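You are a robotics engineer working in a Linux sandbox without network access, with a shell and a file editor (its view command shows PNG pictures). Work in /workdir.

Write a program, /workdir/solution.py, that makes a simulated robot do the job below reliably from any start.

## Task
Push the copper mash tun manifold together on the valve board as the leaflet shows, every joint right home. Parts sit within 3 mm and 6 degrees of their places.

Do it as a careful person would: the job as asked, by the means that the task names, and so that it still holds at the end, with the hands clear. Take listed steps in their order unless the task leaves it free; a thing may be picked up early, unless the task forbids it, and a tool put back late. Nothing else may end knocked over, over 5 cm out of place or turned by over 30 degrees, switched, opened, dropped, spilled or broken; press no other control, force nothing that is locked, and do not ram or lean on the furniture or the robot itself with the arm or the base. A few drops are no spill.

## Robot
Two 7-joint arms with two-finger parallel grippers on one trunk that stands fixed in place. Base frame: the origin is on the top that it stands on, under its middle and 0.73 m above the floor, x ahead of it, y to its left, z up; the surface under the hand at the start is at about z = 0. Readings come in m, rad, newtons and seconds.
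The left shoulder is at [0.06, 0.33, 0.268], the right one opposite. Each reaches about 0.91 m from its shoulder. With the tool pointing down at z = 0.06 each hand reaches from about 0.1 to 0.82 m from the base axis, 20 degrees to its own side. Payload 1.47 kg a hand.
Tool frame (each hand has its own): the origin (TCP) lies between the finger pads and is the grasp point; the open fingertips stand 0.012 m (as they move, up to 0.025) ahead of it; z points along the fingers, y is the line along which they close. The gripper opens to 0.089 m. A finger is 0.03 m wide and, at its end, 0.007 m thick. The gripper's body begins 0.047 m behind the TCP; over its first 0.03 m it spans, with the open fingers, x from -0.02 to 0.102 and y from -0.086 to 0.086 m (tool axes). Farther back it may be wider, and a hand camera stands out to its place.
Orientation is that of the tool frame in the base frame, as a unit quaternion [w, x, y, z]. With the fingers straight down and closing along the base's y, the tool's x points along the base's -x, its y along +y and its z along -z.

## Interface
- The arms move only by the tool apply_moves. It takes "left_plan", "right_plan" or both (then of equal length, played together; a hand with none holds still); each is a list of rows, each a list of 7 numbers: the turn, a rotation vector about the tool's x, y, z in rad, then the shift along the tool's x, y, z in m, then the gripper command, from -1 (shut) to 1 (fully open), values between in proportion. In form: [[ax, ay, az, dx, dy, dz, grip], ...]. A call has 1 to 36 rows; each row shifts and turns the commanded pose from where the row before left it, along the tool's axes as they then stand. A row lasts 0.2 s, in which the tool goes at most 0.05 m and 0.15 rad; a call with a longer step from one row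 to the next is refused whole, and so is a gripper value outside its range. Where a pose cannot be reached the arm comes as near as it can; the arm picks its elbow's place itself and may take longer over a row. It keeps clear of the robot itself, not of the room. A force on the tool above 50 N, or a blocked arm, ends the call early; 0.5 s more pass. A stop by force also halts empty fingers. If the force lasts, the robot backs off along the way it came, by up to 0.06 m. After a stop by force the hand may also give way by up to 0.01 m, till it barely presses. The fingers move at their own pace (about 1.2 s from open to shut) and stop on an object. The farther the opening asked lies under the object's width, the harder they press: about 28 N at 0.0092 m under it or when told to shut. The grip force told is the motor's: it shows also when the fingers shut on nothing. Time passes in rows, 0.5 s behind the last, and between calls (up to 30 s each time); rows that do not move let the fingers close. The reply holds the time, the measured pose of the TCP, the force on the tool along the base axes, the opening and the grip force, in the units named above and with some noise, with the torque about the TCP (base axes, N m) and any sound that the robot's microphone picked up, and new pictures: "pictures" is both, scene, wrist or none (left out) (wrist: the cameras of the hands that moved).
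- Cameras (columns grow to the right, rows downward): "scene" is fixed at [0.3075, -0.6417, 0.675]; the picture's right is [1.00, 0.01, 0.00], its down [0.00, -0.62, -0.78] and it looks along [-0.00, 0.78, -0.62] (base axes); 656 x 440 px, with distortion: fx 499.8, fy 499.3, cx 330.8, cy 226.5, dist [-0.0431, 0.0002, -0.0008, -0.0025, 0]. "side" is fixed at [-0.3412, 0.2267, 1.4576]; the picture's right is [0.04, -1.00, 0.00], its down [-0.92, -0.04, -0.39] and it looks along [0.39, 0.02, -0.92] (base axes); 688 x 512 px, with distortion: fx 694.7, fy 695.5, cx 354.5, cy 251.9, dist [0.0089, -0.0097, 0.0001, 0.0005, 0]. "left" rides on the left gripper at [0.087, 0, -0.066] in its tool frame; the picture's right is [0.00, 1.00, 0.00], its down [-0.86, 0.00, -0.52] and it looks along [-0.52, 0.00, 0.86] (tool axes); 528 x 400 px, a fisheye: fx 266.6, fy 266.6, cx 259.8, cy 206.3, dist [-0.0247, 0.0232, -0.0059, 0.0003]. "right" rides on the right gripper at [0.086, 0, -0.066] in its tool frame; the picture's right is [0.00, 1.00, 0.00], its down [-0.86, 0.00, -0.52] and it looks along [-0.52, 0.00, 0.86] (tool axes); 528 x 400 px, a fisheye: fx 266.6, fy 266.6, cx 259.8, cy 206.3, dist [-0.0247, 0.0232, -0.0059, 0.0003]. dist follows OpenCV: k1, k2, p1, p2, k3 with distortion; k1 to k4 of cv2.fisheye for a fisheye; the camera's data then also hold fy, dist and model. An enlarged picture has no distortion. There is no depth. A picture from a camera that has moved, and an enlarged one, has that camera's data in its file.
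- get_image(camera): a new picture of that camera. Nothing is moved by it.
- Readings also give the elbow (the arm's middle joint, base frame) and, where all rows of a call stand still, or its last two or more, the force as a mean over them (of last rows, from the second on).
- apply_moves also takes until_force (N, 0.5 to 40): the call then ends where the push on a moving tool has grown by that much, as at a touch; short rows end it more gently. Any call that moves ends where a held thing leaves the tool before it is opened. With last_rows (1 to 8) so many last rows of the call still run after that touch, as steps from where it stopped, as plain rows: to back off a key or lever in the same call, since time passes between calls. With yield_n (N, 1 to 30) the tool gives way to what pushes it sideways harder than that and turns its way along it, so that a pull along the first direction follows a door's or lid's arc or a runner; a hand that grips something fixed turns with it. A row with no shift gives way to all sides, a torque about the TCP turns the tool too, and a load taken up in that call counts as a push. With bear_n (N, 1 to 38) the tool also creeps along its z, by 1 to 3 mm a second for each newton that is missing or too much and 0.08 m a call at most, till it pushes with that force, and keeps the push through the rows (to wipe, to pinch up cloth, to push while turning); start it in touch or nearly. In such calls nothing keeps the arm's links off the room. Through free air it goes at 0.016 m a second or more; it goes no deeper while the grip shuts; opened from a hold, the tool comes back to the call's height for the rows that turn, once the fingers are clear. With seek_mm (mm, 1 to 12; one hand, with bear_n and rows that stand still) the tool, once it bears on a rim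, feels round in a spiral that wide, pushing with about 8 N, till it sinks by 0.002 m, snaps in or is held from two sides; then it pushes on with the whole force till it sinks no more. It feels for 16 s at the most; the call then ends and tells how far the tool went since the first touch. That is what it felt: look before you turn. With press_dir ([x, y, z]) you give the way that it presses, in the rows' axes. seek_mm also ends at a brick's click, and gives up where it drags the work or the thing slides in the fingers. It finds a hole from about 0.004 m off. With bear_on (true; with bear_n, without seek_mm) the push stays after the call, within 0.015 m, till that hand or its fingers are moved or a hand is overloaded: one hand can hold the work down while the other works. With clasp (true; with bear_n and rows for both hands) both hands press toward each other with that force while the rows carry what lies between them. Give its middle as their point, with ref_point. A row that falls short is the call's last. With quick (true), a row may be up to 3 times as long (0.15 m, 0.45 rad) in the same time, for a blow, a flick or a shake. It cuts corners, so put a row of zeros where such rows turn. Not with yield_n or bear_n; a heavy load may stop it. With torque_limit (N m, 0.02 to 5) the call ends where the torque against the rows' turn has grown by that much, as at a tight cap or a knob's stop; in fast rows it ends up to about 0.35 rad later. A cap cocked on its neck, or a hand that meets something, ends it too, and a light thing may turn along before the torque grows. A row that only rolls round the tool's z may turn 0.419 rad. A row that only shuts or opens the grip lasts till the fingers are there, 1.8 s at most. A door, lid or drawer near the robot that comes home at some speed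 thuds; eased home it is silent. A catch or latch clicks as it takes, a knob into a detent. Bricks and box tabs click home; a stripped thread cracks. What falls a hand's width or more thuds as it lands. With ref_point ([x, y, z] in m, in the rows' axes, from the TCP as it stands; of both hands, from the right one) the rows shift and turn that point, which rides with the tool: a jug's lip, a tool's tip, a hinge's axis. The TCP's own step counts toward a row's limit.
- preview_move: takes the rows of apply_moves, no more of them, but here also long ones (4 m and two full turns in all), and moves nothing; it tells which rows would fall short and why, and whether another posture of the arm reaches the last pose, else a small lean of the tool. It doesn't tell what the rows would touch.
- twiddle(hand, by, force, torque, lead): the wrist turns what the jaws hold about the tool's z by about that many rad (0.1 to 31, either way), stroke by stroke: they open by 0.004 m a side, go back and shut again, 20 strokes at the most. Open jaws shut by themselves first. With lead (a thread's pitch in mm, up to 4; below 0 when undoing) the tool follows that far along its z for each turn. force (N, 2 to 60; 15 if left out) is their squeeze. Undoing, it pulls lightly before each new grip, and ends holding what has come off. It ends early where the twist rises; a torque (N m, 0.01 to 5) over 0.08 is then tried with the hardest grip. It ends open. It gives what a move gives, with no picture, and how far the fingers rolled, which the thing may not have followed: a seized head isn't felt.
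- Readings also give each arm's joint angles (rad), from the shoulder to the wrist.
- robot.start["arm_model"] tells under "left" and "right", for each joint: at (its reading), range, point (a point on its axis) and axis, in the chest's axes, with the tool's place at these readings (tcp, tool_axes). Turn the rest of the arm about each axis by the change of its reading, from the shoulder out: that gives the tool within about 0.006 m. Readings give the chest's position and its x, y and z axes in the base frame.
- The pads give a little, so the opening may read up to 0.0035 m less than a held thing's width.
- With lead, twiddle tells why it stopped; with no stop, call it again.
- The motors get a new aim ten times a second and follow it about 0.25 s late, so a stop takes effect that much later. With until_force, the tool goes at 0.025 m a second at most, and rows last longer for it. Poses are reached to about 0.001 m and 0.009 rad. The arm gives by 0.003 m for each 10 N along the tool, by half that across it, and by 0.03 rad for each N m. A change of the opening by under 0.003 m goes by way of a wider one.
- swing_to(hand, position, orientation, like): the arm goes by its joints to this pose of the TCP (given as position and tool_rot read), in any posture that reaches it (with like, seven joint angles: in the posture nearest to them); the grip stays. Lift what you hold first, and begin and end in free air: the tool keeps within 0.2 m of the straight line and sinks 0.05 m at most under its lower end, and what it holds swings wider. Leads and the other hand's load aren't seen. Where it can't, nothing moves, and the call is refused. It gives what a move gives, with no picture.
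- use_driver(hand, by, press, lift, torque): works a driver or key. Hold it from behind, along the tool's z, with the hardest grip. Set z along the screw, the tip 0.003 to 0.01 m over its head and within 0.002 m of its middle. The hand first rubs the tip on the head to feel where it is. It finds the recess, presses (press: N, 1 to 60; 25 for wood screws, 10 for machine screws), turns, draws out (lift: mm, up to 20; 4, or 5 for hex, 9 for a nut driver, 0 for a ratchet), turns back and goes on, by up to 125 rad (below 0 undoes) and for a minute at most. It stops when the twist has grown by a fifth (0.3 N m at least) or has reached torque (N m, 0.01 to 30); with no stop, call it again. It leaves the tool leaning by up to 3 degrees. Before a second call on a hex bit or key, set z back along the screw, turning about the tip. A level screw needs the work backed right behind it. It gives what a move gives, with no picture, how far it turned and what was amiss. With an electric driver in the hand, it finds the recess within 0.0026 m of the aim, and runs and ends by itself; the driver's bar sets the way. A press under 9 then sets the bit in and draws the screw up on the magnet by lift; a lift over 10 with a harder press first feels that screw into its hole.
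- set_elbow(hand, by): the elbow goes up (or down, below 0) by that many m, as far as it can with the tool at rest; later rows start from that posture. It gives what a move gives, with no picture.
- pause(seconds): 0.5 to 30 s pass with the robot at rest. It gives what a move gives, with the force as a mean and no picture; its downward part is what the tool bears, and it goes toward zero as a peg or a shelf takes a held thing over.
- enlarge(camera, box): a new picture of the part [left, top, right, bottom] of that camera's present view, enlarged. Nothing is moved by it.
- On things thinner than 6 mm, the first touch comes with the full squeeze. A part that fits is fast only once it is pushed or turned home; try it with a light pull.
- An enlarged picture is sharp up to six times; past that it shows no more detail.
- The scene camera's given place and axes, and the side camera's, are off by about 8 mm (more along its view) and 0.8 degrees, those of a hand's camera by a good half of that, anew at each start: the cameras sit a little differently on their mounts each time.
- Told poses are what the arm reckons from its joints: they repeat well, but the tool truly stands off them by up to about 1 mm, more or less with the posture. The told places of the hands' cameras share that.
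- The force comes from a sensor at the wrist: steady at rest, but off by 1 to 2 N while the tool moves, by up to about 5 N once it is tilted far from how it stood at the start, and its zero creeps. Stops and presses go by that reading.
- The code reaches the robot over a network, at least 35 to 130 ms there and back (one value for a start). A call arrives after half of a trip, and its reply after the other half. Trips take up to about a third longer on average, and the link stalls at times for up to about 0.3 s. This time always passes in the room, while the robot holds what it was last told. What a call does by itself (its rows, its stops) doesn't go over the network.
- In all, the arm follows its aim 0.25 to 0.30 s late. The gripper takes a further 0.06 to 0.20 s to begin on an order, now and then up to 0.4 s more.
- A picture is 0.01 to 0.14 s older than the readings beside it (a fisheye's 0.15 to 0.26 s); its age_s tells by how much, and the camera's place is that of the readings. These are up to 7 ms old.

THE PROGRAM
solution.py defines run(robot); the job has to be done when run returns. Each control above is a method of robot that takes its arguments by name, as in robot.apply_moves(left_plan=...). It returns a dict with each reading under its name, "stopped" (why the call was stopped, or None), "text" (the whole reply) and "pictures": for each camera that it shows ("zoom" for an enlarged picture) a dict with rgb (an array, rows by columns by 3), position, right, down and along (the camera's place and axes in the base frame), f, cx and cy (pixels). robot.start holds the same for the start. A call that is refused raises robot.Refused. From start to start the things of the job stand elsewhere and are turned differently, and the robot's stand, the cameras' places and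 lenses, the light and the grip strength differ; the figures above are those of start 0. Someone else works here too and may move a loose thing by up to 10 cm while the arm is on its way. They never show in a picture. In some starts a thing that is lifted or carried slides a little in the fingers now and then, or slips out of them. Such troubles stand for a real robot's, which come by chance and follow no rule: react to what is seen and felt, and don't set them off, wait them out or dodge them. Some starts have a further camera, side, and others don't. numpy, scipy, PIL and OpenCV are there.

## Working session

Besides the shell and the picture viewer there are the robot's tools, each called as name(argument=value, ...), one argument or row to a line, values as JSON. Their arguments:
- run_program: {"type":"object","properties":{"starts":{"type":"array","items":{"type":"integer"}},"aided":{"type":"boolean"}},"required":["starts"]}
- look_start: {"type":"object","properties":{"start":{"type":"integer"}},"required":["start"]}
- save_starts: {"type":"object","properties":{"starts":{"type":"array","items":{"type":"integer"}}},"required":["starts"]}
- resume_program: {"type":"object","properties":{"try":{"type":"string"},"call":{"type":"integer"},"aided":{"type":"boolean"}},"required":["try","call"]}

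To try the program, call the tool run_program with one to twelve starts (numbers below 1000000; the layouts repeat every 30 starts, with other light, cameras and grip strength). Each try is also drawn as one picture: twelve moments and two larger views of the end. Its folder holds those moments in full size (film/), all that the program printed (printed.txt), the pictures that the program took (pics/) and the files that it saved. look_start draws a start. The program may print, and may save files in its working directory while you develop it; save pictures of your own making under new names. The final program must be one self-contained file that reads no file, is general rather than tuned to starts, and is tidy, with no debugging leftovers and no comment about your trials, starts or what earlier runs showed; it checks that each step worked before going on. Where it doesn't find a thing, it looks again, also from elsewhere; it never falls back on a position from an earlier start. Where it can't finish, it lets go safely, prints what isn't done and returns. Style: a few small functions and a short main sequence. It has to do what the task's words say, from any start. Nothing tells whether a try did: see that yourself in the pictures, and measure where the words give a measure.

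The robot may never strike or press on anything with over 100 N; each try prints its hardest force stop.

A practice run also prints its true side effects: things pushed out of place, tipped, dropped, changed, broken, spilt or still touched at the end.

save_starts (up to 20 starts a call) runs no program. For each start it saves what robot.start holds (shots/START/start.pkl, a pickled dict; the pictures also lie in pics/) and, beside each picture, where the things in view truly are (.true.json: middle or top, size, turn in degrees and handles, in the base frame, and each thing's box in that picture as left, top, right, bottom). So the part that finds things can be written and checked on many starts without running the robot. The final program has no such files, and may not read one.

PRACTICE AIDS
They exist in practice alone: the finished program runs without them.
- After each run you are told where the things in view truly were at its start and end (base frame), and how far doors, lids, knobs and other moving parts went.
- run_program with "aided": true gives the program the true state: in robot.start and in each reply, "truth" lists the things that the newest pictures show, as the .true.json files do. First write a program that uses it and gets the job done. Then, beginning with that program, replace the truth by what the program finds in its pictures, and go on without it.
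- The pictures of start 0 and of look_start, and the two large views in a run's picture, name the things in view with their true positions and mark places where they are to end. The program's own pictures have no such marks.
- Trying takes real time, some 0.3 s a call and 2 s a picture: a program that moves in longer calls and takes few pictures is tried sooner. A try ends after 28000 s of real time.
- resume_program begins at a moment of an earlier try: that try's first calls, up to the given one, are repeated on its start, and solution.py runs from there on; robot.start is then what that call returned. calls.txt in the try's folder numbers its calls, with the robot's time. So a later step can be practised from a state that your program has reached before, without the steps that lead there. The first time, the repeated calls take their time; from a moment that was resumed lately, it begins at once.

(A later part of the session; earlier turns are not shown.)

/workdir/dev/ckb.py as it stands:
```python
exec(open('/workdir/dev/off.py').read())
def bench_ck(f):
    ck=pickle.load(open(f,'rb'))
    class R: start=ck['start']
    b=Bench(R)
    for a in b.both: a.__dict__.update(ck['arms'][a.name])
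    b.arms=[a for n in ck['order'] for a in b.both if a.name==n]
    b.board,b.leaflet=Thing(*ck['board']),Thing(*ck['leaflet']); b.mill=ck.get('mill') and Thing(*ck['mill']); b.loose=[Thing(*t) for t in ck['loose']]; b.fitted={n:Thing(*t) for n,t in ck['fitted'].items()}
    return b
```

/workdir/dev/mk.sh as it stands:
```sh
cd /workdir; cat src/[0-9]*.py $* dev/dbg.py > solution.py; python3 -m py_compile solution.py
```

```bash
cd /workdir && cat dev/t44.py; echo ------; cat dev/dbg.py; echo ------; cat dev/sum.sh; echo -----; timeout 500 python3 dev/t44.py 2>&1 | tail -50
```

```text
exec(open('/workdir/dev/t24.py').read().split("if __name__")[0])
exec(open('/workdir/dev/ckb.py').read().split('\n',1)[1])
from multiprocessing import Pool
def one(r):
    S=shots(r); cks=sorted(int(f.split('/')[-1][:-4]) for f in glob.glob(r+'/ck/*.pkl'))
    if not cks: return r
    b=bench_ck(f'{r}/ck/{cks[0]}.pkl'); ref=b.board.T; out=''
    hi=[c for c in sorted(S) if 'zoom' not in S[c] and 'scene' not in S[c] and abs(json.load(open(S[c]+'.json'))['position'][2]-0.45)<0.01]
    for c0,c1 in zip(hi[::2],hi[1::2]):
        V=[]
        for c in (c0,c1):
            arm=b.both['right' in S[c]]; m=arm.mount*(c>cks[0]); p=pic(S[c]); v=View(p,m); now=v.told@inv(arm.lens); V.append(View(p,m,[placed(now,s) for s in hand_solids(0.04 if c>cks[0] else 0.089)]))
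        B=find_board(V)
        out+=f' {c0}:'+(str(((inv(ref)@B.T)[:2,3]*1e3).round(1))+f'{np.degrees(heading_of(inv(ref)@B.T)):.1f}' if B else 'NONE')
    return r[5:]+out
if __name__=='__main__':
    for l in Pool(2).map(one,sorted(glob.glob('runs/03[235]_*'))): print(l)
------

# ================= dev wrapper
import pickle,time,os,traceback,builtins
np.set_printoptions(precision=4,suppress=True,linewidth=200)
FLIP=-90
D=dict(t=0,truth=[],n=0,calls=0,t0=time.time())
def log(*a):
    with open('log.txt','a') as f: builtins.print(f"[{D['calls']} {D['t']:.0f}s]",*a,file=f)
print=log
def mm(v): return np.round(np.asarray(v)*1e3,1)
class Spy:
    def __init__(s,r): s._r=r; s.start=r.start; s.Refused=r.Refused; s.note(r.start); D['start']=r.start
    def note(s,r):
        D.update({h:np.array(r[h+'_ft_force']) for h in('left','right') if h+'_ft_force' in r}); D['t']=r.get('time',D['t']); t=r.get('truth')
        if t: D['truth']=t.get('things',t) if isinstance(t,dict) else t
        for t in D['truth']:
            if t['name']=='valve board': D['board']=true_T(t)
    def __getattr__(s,n):
        f=getattr(s._r,n)
        def g(**k):
            D['calls']+=1
            if D['calls']>globals().get('MAXCALLS',2500): raise RuntimeError('too many calls')
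            try: r=f(**k)
            except s.Refused as e: log('  REFUSED',n,str(e)[:200]); raise
            s.note(r)
            if 'short' in r['text'][:400] : log('  text',n,r['text'][:400].split(chr(10))[0])
            if r.get('stopped'): log('  stop:',r['stopped'].replace('apply_moves stopped','').replace('the force on the tool changed by as much as was asked','FORCE').split(';')[0][:110])
            return r
        return g
def true_T(t):
    kind=t['name'].replace('copper ',''); yaw=t['yaw']+{'tee':180,'elbow':180,'short pipe':0,'valve board':180}.get(kind,90)
    if kind in FITTINGS and t['tilt']>170: yaw+=180 if kind=='tee' else FLIP
    T=flat(*t['centre'],np.radians(yaw))
    if kind=='valve board': return at_height(T,BOARD_TOP)@flat(0.0546,-0.0796)
    return T@flat(-0.00875*(kind=='elbow'),-0.00875*(kind in FITTINGS))
def versus(p):
    c=placed(p.T,(0.00875*(p.kind=='elbow'),0.00875*(p.kind in FITTINGS),0))
    if not D['truth']: return ''
    t=min(D['truth'],key=lambda t:norm(np.array(t['centre'])-c))
    return f"| {t['name']} err {mm(c-t['centre'])} dyaw {(np.degrees(heading_of(p.T)-heading_of(true_T(t)))+180)%360-180:.1f} ttilt {t['tilt']}"
def show(p): return f"{p.kind} {p.place.round(4)} yaw {np.degrees(heading_of(p.T)):.0f} tilt {np.degrees(p.tilt):.1f} q {getattr(p,'quality',0):.2f} {versus(p)}" if p else None
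def draw(v,things,tag):
    im=v.rgb[...,::-1].copy()
    for t in things:
        p,n=v.outline(t.solids(),[],0.005 if t.kind=='board' else 0.001)
        for x,y in v.pixels(p): cv2.circle(im,(int(x*16),int(y*16)),10,(0,255,0),-1,cv2.LINE_AA,4)
    os.makedirs('dbg',exist_ok=True); cv2.imwrite(f"dbg/{D['calls']:04d}_{tag}.jpg",im)
def wrap(owner,name,after):
    f=owner[name] if isinstance(owner,dict) else getattr(owner,name)
    def g(*a,**k):
        t=time.process_time(); r=f(*a,**k); after(r,time.process_time()-t,*a,**k); return r
    owner.__setitem__(name,g) if isinstance(owner,dict) else setattr(owner,name,g)
def _rec(r,dt,views,point,reach,others):
    if r: g,n=refine(Thing(r.kind,r.T),views,SPATIAL,others,(0.8,)).sum(0); r.quality=g/max(n,1e-6)
    if r or dt>0.1: log(f'  recognise{len(views)} {dt:.1f}s',show(r) or point.round(3))
    if (len(views)>1 and r) or (not r and dt>0.3): draw(views[0],[r] if r else [],'rec' if r else 'rec0')
    if len(views)>1 and (r.quality<0.78 if r else dt>1): pickle.dump(([{k:x for k,x in v.__dict__.items() if k not in('logs','redness','brightness','blind')} for v in views],point,reach,[(o.kind,o.T) for o in others]),open(f"dbg/{D['calls']:04d}_rec{'' if r else '0'}.pkl",'wb'))
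wrap(globals(),'recognise',_rec)
def _cal(r,dt,b,arm):
    t=[t for t in D['truth'] if t['name']=='valve board']
    log('calibrated',arm.name,mm(arm.mount),'board',b.board.place,np.degrees(heading_of(b.board.T)).round(2),'err',t and mm(b.board.place-true_T(t[0])[:3,3]),'leaflet',b.leaflet.place)
wrap(Bench,'calibrate',_cal)
def _fly(r,dt,b,arm,goal):
    q=arm.posture(goal)
    if q is not None and np.abs(q-arm.joints).max()>0.25: log('  posture differs',arm.name,q.round(2),arm.joints.round(2))
wrap(Bench,'fly',_fly)
def _con(r,dt,thing,view,others,*a,**k):
    t=Thing(thing.kind,thing.T); g,n=refine(t,[view],PLANAR,[o for o in others if o is not thing],(0.8,))[0]
    log('  confirmed',r,thing.kind,f'{g*1e3:.0f}/{n*1e3:.0f} {dt:.1f}s',versus(thing) if thing.kind in PARTS else '')
    if not r or g<0.7*n: draw(view,[thing],'con_'+thing.kind[:4])
wrap(globals(),'confirmed',_con)
def board_truth():
    return D.get('board')
def table(b):
    B=board_truth(); out=[]
    if B is not None: B=flat(*placed(B,(-0.0546,0.0796,0)),heading_of(b.board.T))@flat(0.0546,-0.0796)
    for n,p in sorted(b.fitted.items()):
        if n not in b.telling(): continue
        t=min(D['truth'],key=lambda t:apart(true_T(t),p.T)) if D['truth'] else None
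        s=f"{n}:{mm(b.drift(n)@b.board.T[:3,:2])}"
        if t and B is not None and apart(true_T(t),p.T)<0.012:
            s+=f"T{mm((inv(B)@true_T(t)-STEPS[n].seat)[:2,3])}"
        out.append(s)
    return ' '.join(out).replace('[ ','[').replace('  ',' ')
def checkpoint(b):
    arms={a.name:{k:v for k,v in a.__dict__.items() if k not in('robot','fisheye','cargo')} for a in b.both}
    th=lambda t:(t.kind,t.T)
    os.makedirs('ck',exist_ok=True)
    pickle.dump(dict(arms=arms,order=[a.name for a in b.arms],board=th(b.board),leaflet=th(b.leaflet),mill=b.mill and th(b.mill),loose=[th(t) for t in b.loose],fitted={n:th(t) for n,t in b.fitted.items()},start=D['start'],calls=D['calls']),open(f"ck/{D['calls']}.pkl",'wb'))
def _join(r,dt,b,part,n,j): log('JOINED',n,j.hold.arm.name,j.side,round(j.cost,2),table(b)); checkpoint(b)
wrap(globals(),'join',_join)
def _fetch(r,dt,b,part,hold,T): log('FETCHED',part.kind,(inv(b.board.T)@b.loose[-1].T)[:3,3]); checkpoint(b)
wrap(globals(),'fetch',_fetch)
wrap(globals(),'plan_fetch',lambda r,dt,b,part,n:log(f'  plan {dt:.1f}s',r and f'{r[0].arm.name} cost {r[0].cost:.2f} w {r[0].width:.3f} z {r[0].T[:3,2].round(2)} lay z {r[1][:3,2].round(2)}'))
wrap(globals(),'shove',lambda r,dt,b,part,arm,s,g:log('SHOVED',arm.name,part.kind,part.place,(g-s)[:3,3],s[:3,2]))
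def _prep(r,dt,b): log('PREPARED',[a.name for a in b.arms],len(b.loose),'mill',b.mill and (b.mill.place-b.centre()).round(3)); checkpoint(b)
wrap(globals(),'prepare',_prep)
if 'RESUME' in globals():
    ck=pickle.load(open(RESUME,'rb')); _init=Bench.__init__
    def init(b,robot):
        now=robot.start; robot.start=ck['start']; _init(b,robot); robot.start=now; D['start']=ck['start']; D['calls']=ck['calls']
        for a in b.both: a.__dict__.update(ck['arms'][a.name]); a.still=False
        b.arms=[a for n in ck['order'] for a in b.both if a.name==n]
        b.board,b.leaflet=Thing(*ck['board']),Thing(*ck['leaflet']); b.mill=ck.get('mill') and Thing(*ck['mill']); b.loose=[Thing(*t) for t in ck['loose']]; b.fitted={n:Thing(*t) for n,t in ck['fitted'].items()}
    Bench.__init__=init; prepare=lambda b:None
def _pr(r,dt,b,n,tol):
    if r: log('ADJUSTED',n,'fault',mm(b.fault(n)),table(b)); checkpoint(b)
wrap(globals(),'put_right',_pr)
wrap(Bench,'measure',lambda r,dt,b,n:log('  measured',n,mm(b.drift(n)@b.board.T[:3,:2]),'fault',mm(b.fault(n)),b.busy.name))
def _car(r,dt,b,arm,goal):
    q=arm.posture(arm.now)
    log(f'  carried {dt:.1f}s','' if q is None or np.abs(q-arm.joints).max()<0.3 else f'posture differs {q.round(2)} {arm.joints.round(2)}')
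wrap(globals(),'carry',_car)
def _asm(r,dt,b,failures):
    log('FINISHED',table(b))
    B=board_truth()
    if B is not None:
        B=flat(*placed(B,(-0.0546,0.0796,0)),heading_of(b.board.T))@flat(0.0546,-0.0796); b.busy.robot.get_image(camera='scene')
        E=[(min(apart(true_T(t),B@s.seat) for t in D['truth'] if t['name'].endswith(s.kind))) for s in STEPS]
        log('TRUE errors',mm(E),'worst',mm(max(E)))
wrap(globals(),'assemble',_asm)
def _creep(r,dt,arm,*poses,**k):
    if k.get('until_force') and (arm.cargo or apart(poses[-1],arm.now)>0.002): log('    creep miss',mm((inv(poses[-1])@arm.now)[:3,3]),'F',(arm.now[:3,:3].T@D[arm.name]).round(1))
wrap(Arm,'creep',_creep)
_run=run
def run(robot):
    try: _run(Spy(robot))
    except Exception: log(traceback.format_exc())
    log('END real',round(time.time()-D['t0']),'cpu',round(time.process_time()))
------
for d in runs/$1_start*; do echo "== $d"; grep -E "With [0-9]+ parts|ADJUSTED|TRUE|Error|END|SHOVED|Not done|REFUSED|not where|WRONG" $d/log.txt | sed -E 's/(ADJUSTED [0-9]+ fault [0-9.]+).*/\1/; s/ [0-9]+s\]/]/; s/With ([0-9]+) parts fitted: /#\1 /; s/REFUSED.*/REF/' | cut -c1-130 | tr '\n' ';' | sed 's/;\[/ [/g'; echo; done
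-----
032_start9 4:[ 5.5 -0. ]-0.3
033_start1 4:[-6.9  0.8]0.5 129:[-0.4 -0.2]0.0 569:[0.5 1.2]0.4 1138:[0.3 1.2]0.4 1413:[-0.1  1.1]0.3
033_start10 4:[-0.9  2.8]1.2 676:[-0.4 -0.1]-0.0 989:[-0.4  0.1]0.0 1116:[-0.4  0. ]-0.0
033_start16 4:[2.  0.6]0.2
033_start2 4:[ 3.9 -2.4]-0.4 616:[-0.2  0.5]0.2 1271:[-0.5  0.8]0.2
033_start3 4:[13.4 -1.3]0.7 129:[-0.4 -0.1]-0.1 276:[0.2 0.7]0.0 319:[0.4 0.6]0.1 977:[0.  0.5]0.0 1627:[0.  0.7]0.0 1752:[0.  0.6]0.1 1834:[0.2 0.7]0.0
033_start4 4:[-0.7  0.6]-0.1 125:[-0.6  0.3]-0.1 979:[-0.3  0.8]-0.1 1092:[-0.1  1. ]0.0
033_start5 4:[ 3.  -1.2]-0.1 320:[0.6 0.3]0.1
033_start6 4:[8.  8.7]0.1 516:[ 0.4 -0.5]0.0 733:[ 0.3 -0.5]0.0 980:[ 0.4 -0.2]0.0
033_start7 4:[1.7 2.5]0.2 972:[-0.3  0.3]-0.0 1050:[-0.5  0.3]0.0
033_start8 4:[1.1 1.6]-0.3
035_start11 4:[-5.3  1.6]-0.1 994:[ 0.4 -0.7]0.0
035_start12 4:[-0.7 -3. ]0.2 150:[-1.5  0. ]-0.1 446:[-1.5  0.1]-0.1 694:[-1.4 -0.2]-0.1 1173:[-1.2 -0. ]-0.1
035_start13 4:[5.1 1.8]-0.0
035_start14 4:[-4.1 -3. ]-0.5
035_start15 4:[ -1.7 -10.4]-0.5 423:[1.2 1.1]0.1
035_start17 4:[2.7 5. ]0.8 271:[-0.1  0.4]0.2
035_start18 4:[ 1.6 -2.5]-0.4 255:[-0.3 -0.5]-0.1
035_start19 4:[ 3.  -2.7]-0.2
035_start33 4:[-0.1 -6.5]0.1 168:[-0.1 -0.8]-0.2
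035_start34 4:[-1.6  1.7]0.0 699:[0.1 0.4]0.3 782:[0.3 0.1]0.2 810:[0.5 0.2]0.2
035_start36 4:[5.5 1.6]0.0
035_start8 4:[1.1 1.3]-0.4
```

```bash
cd /workdir && rm -rf src_bak8 && cp -r src src_bak8 && sh dev/mk.sh && wc -l solution.py && df -h /workdir | tail -1
```

```text
1668 solution.py
/dev/vda        252G   13G   69G  16% /
```

run_program(
  starts=[65,77,78,79,71,72,73,74],
  aided=true,
)

```text
start 65: the program ran to its end; ended at 1835 s after 1368 calls; force stops 0; side effects: none; picture: runs/037_start65/film.png
truly, at the start (base frame, m): valve board middle [0.332, 0.254, 0.028], turned -90.0 degrees; drilled pipe middle [0.232, 0.673, 0.02], turned -47.0 degrees; stop end middle [0.354, 0.597, 0.023], turned -62.0 degrees; drilled pipe middle [0.14, 0.501, 0.011], turned -141.0 degrees; stop end middle [0.562, 0.669, 0.014], turned 165.0 degrees; drilled pipe middle [0.388, 0.553, 0.02], turned -90.0 degrees; stop end middle [0.274, 0.778, 0.014], turned -54.0 degrees; drilled pipe middle [0.388, 0.501, 0.02], turned -90.0 degrees; stop end middle [0.517, 0.502, 0.014], turned -68.0 degrees; copper tee middle [0.345, -0.01, 0.023], turned -25.0 degrees; short pipe middle [0.098, -0.07, 0.011], turned -180.0 degrees; copper tee middle [0.14, -0.172, 0.014], turned -123.0 degrees; short pipe middle [0.165, -0.048, 0.011], turned -45.0 degrees; copper tee middle [0.544, -0.131, 0.014], turned 63.0 degrees; short pipe middle [0.131, 0.154, 0.011], turned 102.0 degrees; copper elbow middle [0.444, -0.168, 0.023], turned 141.0 degrees
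truly, at the end (base frame, m): valve board middle [0.332, 0.254, 0.028], turned -90.0 degrees; drilled pipe middle [0.322, 0.084, 0.03], turned -90.0 degrees; stop end middle [0.254, 0.309, 0.031], turned -90.0 degrees; drilled pipe middle [0.321, 0.234, 0.03], turned -90.0 degrees; stop end middle [0.254, 0.159, 0.031], turned -90.0 degrees; drilled pipe middle [0.322, 0.159, 0.03], turned 90.0 degrees; stop end middle [0.253, 0.084, 0.031], turned -90.0 degrees; drilled pipe middle [0.323, 0.309, 0.03], turned -90.0 degrees; stop end middle [0.253, 0.234, 0.031], turned -90.0 degrees; copper tee middle [0.403, 0.309, 0.031], turned -90.0 degrees; short pipe middle [0.412, 0.121, 0.03], turned -89.0 degrees; copper tee middle [0.402, 0.159, 0.031], turned -90.0 degrees; short pipe middle [0.41, 0.197, 0.03], turned 91.0 degrees; copper tee middle [0.401, 0.234, 0.031], turned -90.0 degrees; short pipe middle [0.411, 0.272, 0.03], turned 87.0 degrees; copper elbow middle [0.403, 0.092, 0.031], turned -90.0 degrees

start 77: the program ran to its end; ended at 1790 s after 1331 calls; force stops 0; side effects: none; picture: runs/037_start77/film.png
truly, at the start (base frame, m): valve board middle [0.35, 0.049, 0.028], turned -89.0 degrees; drilled pipe middle [0.349, 0.592, 0.011], turned -73.0 degrees; stop end middle [0.161, 0.15, 0.014], turned 116.0 degrees; drilled pipe middle [0.396, 0.404, 0.02], turned -92.0 degrees; stop end middle [0.233, 0.349, 0.023], turned -158.0 degrees; drilled pipe middle [0.394, 0.352, 0.02], turned -92.0 degrees; stop end middle [0.198, 0.203, 0.014], turned 123.0 degrees; drilled pipe middle [0.392, 0.3, 0.02], turned -92.0 degrees; stop end middle [0.227, 0.541, 0.014], turned 6.0 degrees; copper tee middle [0.386, -0.355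, 0.023], turned 57.0 degrees; short pipe middle [0.153, 0.041, 0.011], turned -9.0 degrees; copper tee middle [0.151, -0.406, 0.014], turned 52.0 degrees; short pipe middle [0.357, -0.239, 0.02], turned -27.0 degrees; copper tee middle [0.482, -0.256, 0.023], turned 129.0 degrees; short pipe middle [0.17, -0.064, 0.011], turned 47.0 degrees; copper elbow middle [0.175, -0.274, 0.014], turned -20.0 degrees
truly, at the end (base frame, m): valve board middle [0.35, 0.049, 0.028], turned -89.0 degrees; drilled pipe middle [0.342, -0.121, 0.03], turned -90.0 degrees; stop end middle [0.269, 0.102, 0.031], turned -89.0 degrees; drilled pipe middle [0.341, -0.047, 0.03], turned -89.0 degrees; stop end middle [0.272, -0.047, 0.031], turned -89.0 degrees; drilled pipe middle [0.34, 0.028, 0.03], turned 91.0 degrees; stop end middle [0.272, 0.027, 0.031], turned -89.0 degrees; drilled pipe middle [0.34, 0.103, 0.03], turned -89.0 degrees; stop end middle [0.273, -0.122, 0.031], turned -89.0 degrees; copper tee middle [0.421, 0.029, 0.031], turned -89.0 degrees; short pipe middle [0.43, 0.067, 0.03], turned -89.0 degrees; copper tee middle [0.421, -0.046, 0.031], turned -90.0 degrees; short pipe middle [0.43, -0.008, 0.03], turned -90.0 degrees; copper tee middle [0.42, 0.104, 0.031], turned -89.0 degrees; short pipe middle [0.43, -0.083, 0.03], turned 91.0 degrees; copper elbow middle [0.422, -0.112, 0.031], turned 1.0 degrees

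start 78: the program ran to its end; ended at 1757 s after 1331 calls; force stops 0; side effects: none; picture: runs/037_start78/film.png
truly, at the start (base frame, m): valve board middle [0.346, 0.145, 0.028], turned -90.0 degrees; drilled pipe middle [0.259, 0.652, 0.017], turned 179.0 degrees; stop end middle [0.488, 0.346, 0.014], turned -4.0 degrees; drilled pipe middle [0.107, 0.552, 0.011], turned -20.0 degrees; stop end middle [0.206, 0.371, 0.014], turned -4.0 degrees; drilled pipe middle [0.343, 0.482, 0.02], turned -90.0 degrees; stop end middle [0.503, 0.53, 0.014], turned 173.0 degrees; drilled pipe middle [0.343, 0.43, 0.02], turned -90.0 degrees; stop end middle [0.5, 0.467, 0.014], turned -44.0 degrees; copper tee middle [0.328, -0.09, 0.023], turned 175.0 degrees; short pipe middle [0.174, 0.124, 0.011], turned 11.0 degrees; copper tee middle [0.068, -0.085, 0.014], turned -98.0 degrees; short pipe middle [0.147, -0.021, 0.011], turned -142.0 degrees; copper tee middle [0.329, -0.217, 0.023], turned 107.0 degrees; short pipe middle [0.112, -0.207, 0.011], turned -6.0 degrees; copper elbow middle [0.503, -0.297, 0.014], turned -30.0 degrees
truly, at the end (base frame, m): valve board middle [0.346, 0.145, 0.028], turned -90.0 degrees; drilled pipe middle [0.336, -0.025, 0.03], turned -90.0 degrees; stop end middle [0.268, 0.126, 0.031], turned -90.0 degrees; drilled pipe middle [0.336, 0.051, 0.03], turned -90.0 degrees; stop end middle [0.267, 0.201, 0.031], turned -90.0 degrees; drilled pipe middle [0.338, 0.126, 0.03], turned 90.0 degrees; stop end middle [0.267, -0.025, 0.031], turned -90.0 degrees; drilled pipe middle [0.336, 0.2, 0.03], turned 90.0 degrees; stop end middle [0.265, 0.051, 0.031], turned -90.0 degrees; copper tee middle [0.417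, 0.2, 0.031], turned -90.0 degrees; short pipe middle [0.426, 0.163, 0.03], turned -89.0 degrees; copper tee middle [0.417, 0.051, 0.031], turned -90.0 degrees; short pipe middle [0.426, 0.088, 0.03], turned 89.0 degrees; copper tee middle [0.418, 0.126, 0.031], turned -90.0 degrees; short pipe middle [0.425, 0.013, 0.03], turned -90.0 degrees; copper elbow middle [0.417, -0.016, 0.031], turned -90.0 degrees

start 79: the program ran to its end; ended at 1942 s after 1420 calls; force stops 0; side effects: none; picture: runs/037_start79/film.png
truly, at the start (base frame, m): valve board middle [0.346, 0.245, 0.028], turned -90.0 degrees; drilled pipe middle [0.306, 0.771, 0.011], turned -17.0 degrees; stop end middle [0.145, 0.616, 0.014], turned -129.0 degrees; drilled pipe middle [0.163, 0.538, 0.016], turned 88.0 degrees; stop end middle [0.508, 0.584, 0.014], turned -152.0 degrees; drilled pipe middle [0.332, 0.579, 0.02], turned -69.0 degrees; stop end middle [0.495, 0.421, 0.014], turned 126.0 degrees; drilled pipe middle [0.388, 0.501, 0.02], turned -90.0 degrees; stop end middle [0.195, 0.422, 0.014], turned 128.0 degrees; copper tee middle [0.666, -0.024, 0.014], turned 44.0 degrees; short pipe middle [0.51, -0.095, 0.011], turned -30.0 degrees; copper tee middle [0.329, -0.032, 0.023], turned -123.0 degrees; short pipe middle [0.153, 0.197, 0.011], turned -24.0 degrees; copper tee middle [0.43, 0.006, 0.023], turned -167.0 degrees; short pipe middle [0.33, -0.119, 0.02], turned 90.0 degrees; copper elbow middle [0.136, -0.124, 0.014], turned 67.0 degrees
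truly, at the end (base frame, m): valve board middle [0.346, 0.245, 0.028], turned -90.0 degrees; drilled pipe middle [0.337, 0.075, 0.03], turned -90.0 degrees; stop end middle [0.266, 0.151, 0.031], turned -90.0 degrees; drilled pipe middle [0.336, 0.151, 0.03], turned -90.0 degrees; stop end middle [0.268, 0.075, 0.031], turned -90.0 degrees; drilled pipe middle [0.337, 0.226, 0.03], turned -90.0 degrees; stop end middle [0.267, 0.3, 0.031], turned -90.0 degrees; drilled pipe middle [0.336, 0.301, 0.03], turned 90.0 degrees; stop end middle [0.267, 0.226, 0.031], turned -90.0 degrees; copper tee middle [0.417, 0.151, 0.031], turned -91.0 degrees; short pipe middle [0.426, 0.189, 0.03], turned 89.0 degrees; copper tee middle [0.417, 0.226, 0.031], turned -90.0 degrees; short pipe middle [0.426, 0.263, 0.03], turned 90.0 degrees; copper tee middle [0.417, 0.3, 0.031], turned -90.0 degrees; short pipe middle [0.426, 0.113, 0.03], turned 93.0 degrees; copper elbow middle [0.417, 0.084, 0.031], turned -91.0 degrees

start 71: the program ran to its end; ended at 1974 s after 1408 calls; force stops 0; side effects: none; picture: runs/037_start71/film.png
truly, at the start (base frame, m): valve board middle [0.351, 0.158, 0.028], turned -87.0 degrees; drilled pipe middle [0.273, 0.641, 0.016], turned 177.0 degrees; stop end middle [0.176, 0.288, 0.014], turned 108.0 degrees; drilled pipe middle [0.353, 0.531, 0.02], turned 82.0 degrees; stop end middle [0.101, 0.422, 0.014], turned -17.0 degrees; drilled pipe middle [0.392, 0.657, 0.011], turned -90.0 degrees; stop end middle [0.144, 0.509, 0.014], turned 164.0 degrees; drilled pipe middle [0.388, 0.401, 0.02], turned -90.0 degrees; stop end middle [0.278, 0.408, 0.023], turned -44.0 degrees; copper tee middle [0.407,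 -0.094, 0.023], turned 156.0 degrees; short pipe middle [0.51, -0.242, 0.011], turned 118.0 degrees; copper tee middle [0.135, -0.054, 0.014], turned 108.0 degrees; short pipe middle [0.312, -0.152, 0.02], turned 104.0 degrees; copper tee middle [0.62, -0.161, 0.014], turned 47.0 degrees; short pipe middle [0.322, -0.305, 0.011], turned 154.0 degrees; copper elbow middle [0.26, -0.324, 0.014], turned 150.0 degrees
truly, at the end (base frame, m): valve board middle [0.35, 0.158, 0.028], turned -87.0 degrees; drilled pipe middle [0.346, 0.062, 0.03], turned -86.0 degrees; stop end middle [0.268, 0.208, 0.031], turned -87.0 degrees; drilled pipe middle [0.341, 0.137, 0.03], turned 94.0 degrees; stop end middle [0.276, 0.058, 0.031], turned -87.0 degrees; drilled pipe middle [0.35, -0.012, 0.03], turned -87.0 degrees; stop end middle [0.28, -0.016, 0.031], turned -87.0 degrees; drilled pipe middle [0.337, 0.212, 0.03], turned -86.0 degrees; stop end middle [0.272, 0.133, 0.031], turned -86.0 degrees; copper tee middle [0.417, 0.217, 0.031], turned -87.0 degrees; short pipe middle [0.432, 0.105, 0.03], turned -84.0 degrees; copper tee middle [0.426, 0.067, 0.031], turned -87.0 degrees; short pipe middle [0.428, 0.18, 0.03], turned 93.0 degrees; copper tee middle [0.421, 0.142, 0.031], turned -87.0 degrees; short pipe middle [0.437, 0.03, 0.03], turned 93.0 degrees; copper elbow middle [0.43, 0.001, 0.031], turned 3.0 degrees

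start 72: the program ran to its end; ended at 1987 s after 1529 calls; force stops 0; side effects: none; picture: runs/037_start72/film.png
truly, at the start (base frame, m): valve board middle [0.342, 0.248, 0.028], turned -88.0 degrees; drilled pipe middle [0.209, 0.694, 0.011], turned 112.0 degrees; stop end middle [0.097, 0.442, 0.014], turned 126.0 degrees; drilled pipe middle [0.408, 0.604, 0.02], turned -89.0 degrees; stop end middle [0.099, 0.561, 0.014], turned -39.0 degrees; drilled pipe middle [0.128, 0.489, 0.011], turned -90.0 degrees; stop end middle [0.343, 0.748, 0.014], turned -140.0 degrees; drilled pipe middle [0.41, 0.5, 0.02], turned -89.0 degrees; stop end middle [0.449, 0.734, 0.014], turned -74.0 degrees; copper tee middle [0.354, -0.216, 0.014], turned 5.0 degrees; short pipe middle [0.179, 0.154, 0.011], turned -127.0 degrees; copper tee middle [0.358, -0.063, 0.023], turned -54.0 degrees; short pipe middle [0.171, 0.036, 0.011], turned 48.0 degrees; copper tee middle [0.486, -0.164, 0.02], turned -30.0 degrees; short pipe middle [0.199, -0.141, 0.011], turned 104.0 degrees; copper elbow middle [0.516, -0.01, 0.014], turned 50.0 degrees
truly, at the end (base frame, m): valve board middle [0.342, 0.248, 0.028], turned -88.0 degrees; drilled pipe middle [0.337, 0.078, 0.03], turned 92.0 degrees; stop end middle [0.26, 0.3, 0.031], turned -88.0 degrees; drilled pipe middle [0.335, 0.153, 0.03], turned -88.0 degrees; stop end middle [0.267, 0.076, 0.031], turned -178.0 degrees; drilled pipe middle [0.332, 0.228, 0.03], turned -88.0 degrees; stop end middle [0.263, 0.225, 0.031], turned -88.0 degrees; drilled pipe middle [0.33, 0.303, 0.03], turned -88.0 degrees; stop end middle [0.266, 0.151, 0.031], turned -88.0 degrees; copper tee middle [0.415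, 0.156, 0.031], turned -88.0 degrees; short pipe middle [0.421, 0.268, 0.03], turned 92.0 degrees; copper tee middle [0.411, 0.305, 0.031], turned -88.0 degrees; short pipe middle [0.423, 0.194, 0.03], turned 91.0 degrees; copper tee middle [0.413, 0.231, 0.031], turned -88.0 degrees; short pipe middle [0.426, 0.119, 0.03], turned -86.0 degrees; copper elbow middle [0.418, 0.089, 0.031], turned -89.0 degrees

start 73: the program ran to its end; ended at 1911 s after 1453 calls; force stops 0; side effects: none; picture: runs/037_start73/film.png
truly, at the start (base frame, m): valve board middle [0.349, -0.167, 0.028], turned -92.0 degrees; drilled pipe middle [0.395, 0.246, 0.02], turned -86.0 degrees; stop end middle [0.206, 0.096, 0.014], turned 145.0 degrees; drilled pipe middle [0.399, 0.194, 0.02], turned -86.0 degrees; stop end middle [0.284, 0.104, 0.023], turned -158.0 degrees; drilled pipe middle [0.142, -0.125, 0.011], turned 25.0 degrees; stop end middle [0.22, 0.278, 0.014], turned -138.0 degrees; drilled pipe middle [0.441, 0.362, 0.011], turned -84.0 degrees; stop end middle [0.481, 0.07, 0.023], turned 124.0 degrees; copper tee middle [0.33, -0.495, 0.023], turned 124.0 degrees; short pipe middle [0.154, -0.267, 0.011], turned -27.0 degrees; copper tee middle [0.367, -0.573, 0.023], turned -3.0 degrees; short pipe middle [0.181, -0.509, 0.011], turned -93.0 degrees; copper tee middle [0.512, -0.503, 0.014], turned 47.0 degrees; short pipe middle [0.512, -0.604, 0.011], turned -128.0 degrees; copper elbow middle [0.165, -0.619, 0.014], turned -115.0 degrees
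truly, at the end (base frame, m): valve board middle [0.349, -0.167, 0.028], turned -92.0 degrees; drilled pipe middle [0.336, -0.261, 0.03], turned -92.0 degrees; stop end middle [0.269, -0.183, 0.031], turned -92.0 degrees; drilled pipe middle [0.338, -0.186, 0.03], turned -93.0 degrees; stop end middle [0.272, -0.108, 0.031], turned -93.0 degrees; drilled pipe middle [0.342, -0.111, 0.03], turned -93.0 degrees; stop end middle [0.263, -0.333, 0.031], turned -92.0 degrees; drilled pipe middle [0.332, -0.336, 0.03], turned -92.0 degrees; stop end middle [0.266, -0.259, 0.031], turned -93.0 degrees; copper tee middle [0.42, -0.189, 0.031], turned -92.0 degrees; short pipe middle [0.43, -0.153, 0.03], turned -92.0 degrees; copper tee middle [0.417, -0.264, 0.031], turned -93.0 degrees; short pipe middle [0.427, -0.227, 0.03], turned -91.0 degrees; copper tee middle [0.422, -0.115, 0.031], turned -93.0 degrees; short pipe middle [0.423, -0.302, 0.03], turned 87.0 degrees; copper elbow middle [0.413, -0.33, 0.031], turned -3.0 degrees

start 74: the program ran to its end; ended at 2289 s after 1723 calls; force stops 0; side effects: none; picture: runs/037_start74/film.png
truly, at the start (base frame, m): valve board middle [0.35, 0.349, 0.028], turned -90.0 degrees; drilled pipe middle [0.439, 0.837, 0.011], turned 102.0 degrees; stop end middle [0.199, 0.743, 0.014], turned -97.0 degrees; drilled pipe middle [0.194, 0.842, 0.011], turned 140.0 degrees; stop end middle [0.146, 0.732, 0.014], turned -36.0 degrees; drilled pipe middle [0.388, 0.653, 0.02], turned -90.0 degrees; stop end middle [0.139, 0.509, 0.014], turned 34.0 degrees; drilled pipe middle [0.388, 0.601, 0.02], turned -90.0 degrees; stop end middle [0.517, 0.637, 0.014], turned 0.0 degrees; copper tee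 middle [0.603, 0.066, 0.014], turned 173.0 degrees; short pipe middle [0.165, -0.021, 0.011], turned 101.0 degrees; copper tee middle [0.406, -0.024, 0.023], turned -91.0 degrees; short pipe middle [0.491, -0.096, 0.011], turned 45.0 degrees; copper tee middle [0.575, -0.04, 0.014], turned 58.0 degrees; short pipe middle [0.381, -0.109, 0.011], turned 175.0 degrees; copper elbow middle [0.158, 0.062, 0.014], turned -62.0 degrees
truly, at the end (base frame, m): valve board middle [0.35, 0.349, 0.028], turned -90.0 degrees; drilled pipe middle [0.339, 0.255, 0.03], turned 91.0 degrees; stop end middle [0.27, 0.179, 0.031], turned -90.0 degrees; drilled pipe middle [0.339, 0.179, 0.03], turned 90.0 degrees; stop end middle [0.269, 0.254, 0.031], turned -90.0 degrees; drilled pipe middle [0.339, 0.33, 0.03], turned 90.0 degrees; stop end middle [0.27, 0.405, 0.031], turned -90.0 degrees; drilled pipe middle [0.34, 0.405, 0.03], turned 90.0 degrees; stop end middle [0.269, 0.33, 0.031], turned -90.0 degrees; copper tee middle [0.42, 0.404, 0.031], turned -90.0 degrees; short pipe middle [0.428, 0.217, 0.03], turned -87.0 degrees; copper tee middle [0.419, 0.33, 0.031], turned -91.0 degrees; short pipe middle [0.429, 0.367, 0.03], turned -91.0 degrees; copper tee middle [0.419, 0.255, 0.031], turned -91.0 degrees; short pipe middle [0.428, 0.293, 0.03], turned 89.0 degrees; copper elbow middle [0.42, 0.188, 0.031], turned -90.0 degrees
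```

```bash
cd /workdir && sh dev/sum.sh 037
```

```text
== runs/037_start65
[235] #2 the tee does not lie as it seemed to. [299] #2 the tee catches on the rim. [682] #7 the drilled pipe catches on the rim. [1238] ADJUSTED 0 fault 1.3 [1262] ADJUSTED 2 fault 2.2 [1290] ADJUSTED 4 fault 0.2 [1326] ADJUSTED 12 fault 2.5 [1367] TRUE errors [0.9 1.6 2.  1.9 1.  1.2 1.1 1.2 1.5 1.1 1.3 1.1 0.5 1.9 1.2] worst 2.0 [1368] END real 2070 cpu 176;
== runs/037_start71
[1008] #13 the stop end catches on the rim. [1197] ADJUSTED 0 fault 0.6 [1224] ADJUSTED 2 fault 0.4 [1260] ADJUSTED 11 fault 0.9 [1288] ADJUSTED 12 fault 0.3 [1314] ADJUSTED 13 fault 2.0 [1370] ADJUSTED 13 fault 0.9 [1407] TRUE errors [0.8 0.8 1.  1.  0.5 0.6 0.5 1.  1.  1.1 1.2 0.4 0.1 0.3 0.9] worst 1.2 [1408] END real 2178 cpu 193;
== runs/037_start72
[439] #5 a finger landed on something. [952] #12 the stop end has slipped. [1263] ADJUSTED 0 fault 0.7 [1293] ADJUSTED 4 fault 1.2 [1325] ADJUSTED 11 fault 1.1 [1353] ADJUSTED 12 fault 2.0 [1381] ADJUSTED 13 fault 0.9 [1439] ADJUSTED 14 fault 1.7 [1495] ADJUSTED 14 fault 0.9 [1528] TRUE errors [0.8 1.  1.6 1.8 1.6 2.  1.  1.4 1.4 1.2 1.2 1.2 0.5 0.9 0.5] worst 2.0 [1529] END real 2240 cpu 224;
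== runs/037_start73
[119] #0 the tee has slipped. [516] #6 the elbow has slipped. [1037] #13 the stop end has slid in the fingers. [1222] ADJUSTED 0 fault 0.9 [1250] ADJUSTED 2 fault 0.9 [1282] ADJUSTED 6 fault 1.6 [1308] ADJUSTED 11 fault 0.6 [1336] ADJUSTED 12 fault 1.0 [1368] ADJUSTED 0 fault 0.7 [1403] ADJUSTED 6 fault 0.7 [1452] TRUE errors [0.8 1.1 2.1 1.9 2.2 1.6 1.8 1.5 1.4 1.8 1.4 0.9 0.8 0.7 1.2] worst 2.2 [1453] END real 2100 cpu 200;
== runs/037_start74
[345] #3 the short pipe catches on the rim. [590] #6 the elbow has slipped. [668] #6 the elbow has slipped. [1148] #12 the stop end has slid in the fingers. [1362] #14 the stop end catches on the rim. [1482] ADJUSTED 0 fault 1.1 [1510] ADJUSTED 2 fault 1.1 [1544] ADJUSTED 11 fault 0.7 [1604] ADJUSTED 12 fault 1.4 [1631] ADJUSTED 13 fault 2.0 [1685] ADJUSTED 13 fault 0.4 [1722] TRUE errors [1.1 1.3 2.3 2.6 2.2 1.8 1.1 1.7 2.  2.  1.4 1.5 2.  1.5 0.5] worst 2.6 [1723] END real 2594 cpu 251;
== runs/037_start77
[544] #6 the elbow has slipped. [1131] ADJUSTED 4 fault 0.8 [1234] ADJUSTED 6 fault 0.1 [1266] ADJUSTED 12 fault 2.6 [1293] ADJUSTED 13 fault 1.0 [1330] TRUE errors [0.8 1.  0.8 0.8 1.6 1.8 1.5 1.3 1.2 1.2 1.4 0.8 1.1 0.6 0.7] worst 1.8 [1331] END real 2018 cpu 169;
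== runs/037_start78
[305] #3 the short pipe does not lie as it seemed to. [384]   REF [1125] ADJUSTED 0 fault 0.7 [1157] ADJUSTED 4 fault 0.6 [1185] ADJUSTED 6 fault 0.9 [1213] ADJUSTED 11 fault 1.4 [1241] ADJUSTED 12 fault 1.7 [1269] ADJUSTED 13 fault 1.1 [1297] ADJUSTED 14 fault 1.2 [1330] TRUE errors [0.8 1.4 2.1 1.5 1.8 1.3 1.3 1.1 2.6 1.7 1.2 1.1 1.9 1.7 1. ] worst 2.6 [1331] END real 2003 cpu 167;
== runs/037_start79
[610] #7 the drilled pipe catches on the rim. [899] #11 the stop end has slipped. [1050] #13 the stop end does not lie as it seemed to. [1149] ADJUSTED 4 fault 1.3 [1237] ADJUSTED 0 fault 0.3 [1279] ADJUSTED 12 fault 0.6 [1309] ADJUSTED 14 fault 2.2 [1360] ADJUSTED 13 fault 0.9 [1386] ADJUSTED 14 fault 1.5 [1419] TRUE errors [0.6 1.2 1.5 2.1 1.3 1.2 0.7 1.7 1.9 1.7 1.4 0.5 1.4 1.5 1.5] worst 2.1 [1420] END real 2154 cpu 172;
```

```bash
cd /workdir && cat src/[0-9]*.py > solution.py && python3 -m py_compile solution.py && wc -l solution.py && grep -nE "truth|open\(|pickle|imwrite|log\(" solution.py; md5sum solution.py; cp solution.py final_v1.py
```

```text
1539 solution.py
278:        return np.log(np.maximum(cv2.GaussianBlur(self.rgb.astype(np.float32), (0, 0), 0.9) - 10, 4))
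282:        """log(red / green): highest on copper, middling on wood, lowest on the table; blind to shadows."""
7b4bc42f6bc8c75ff26dce60beca2ee3  solution.py
```

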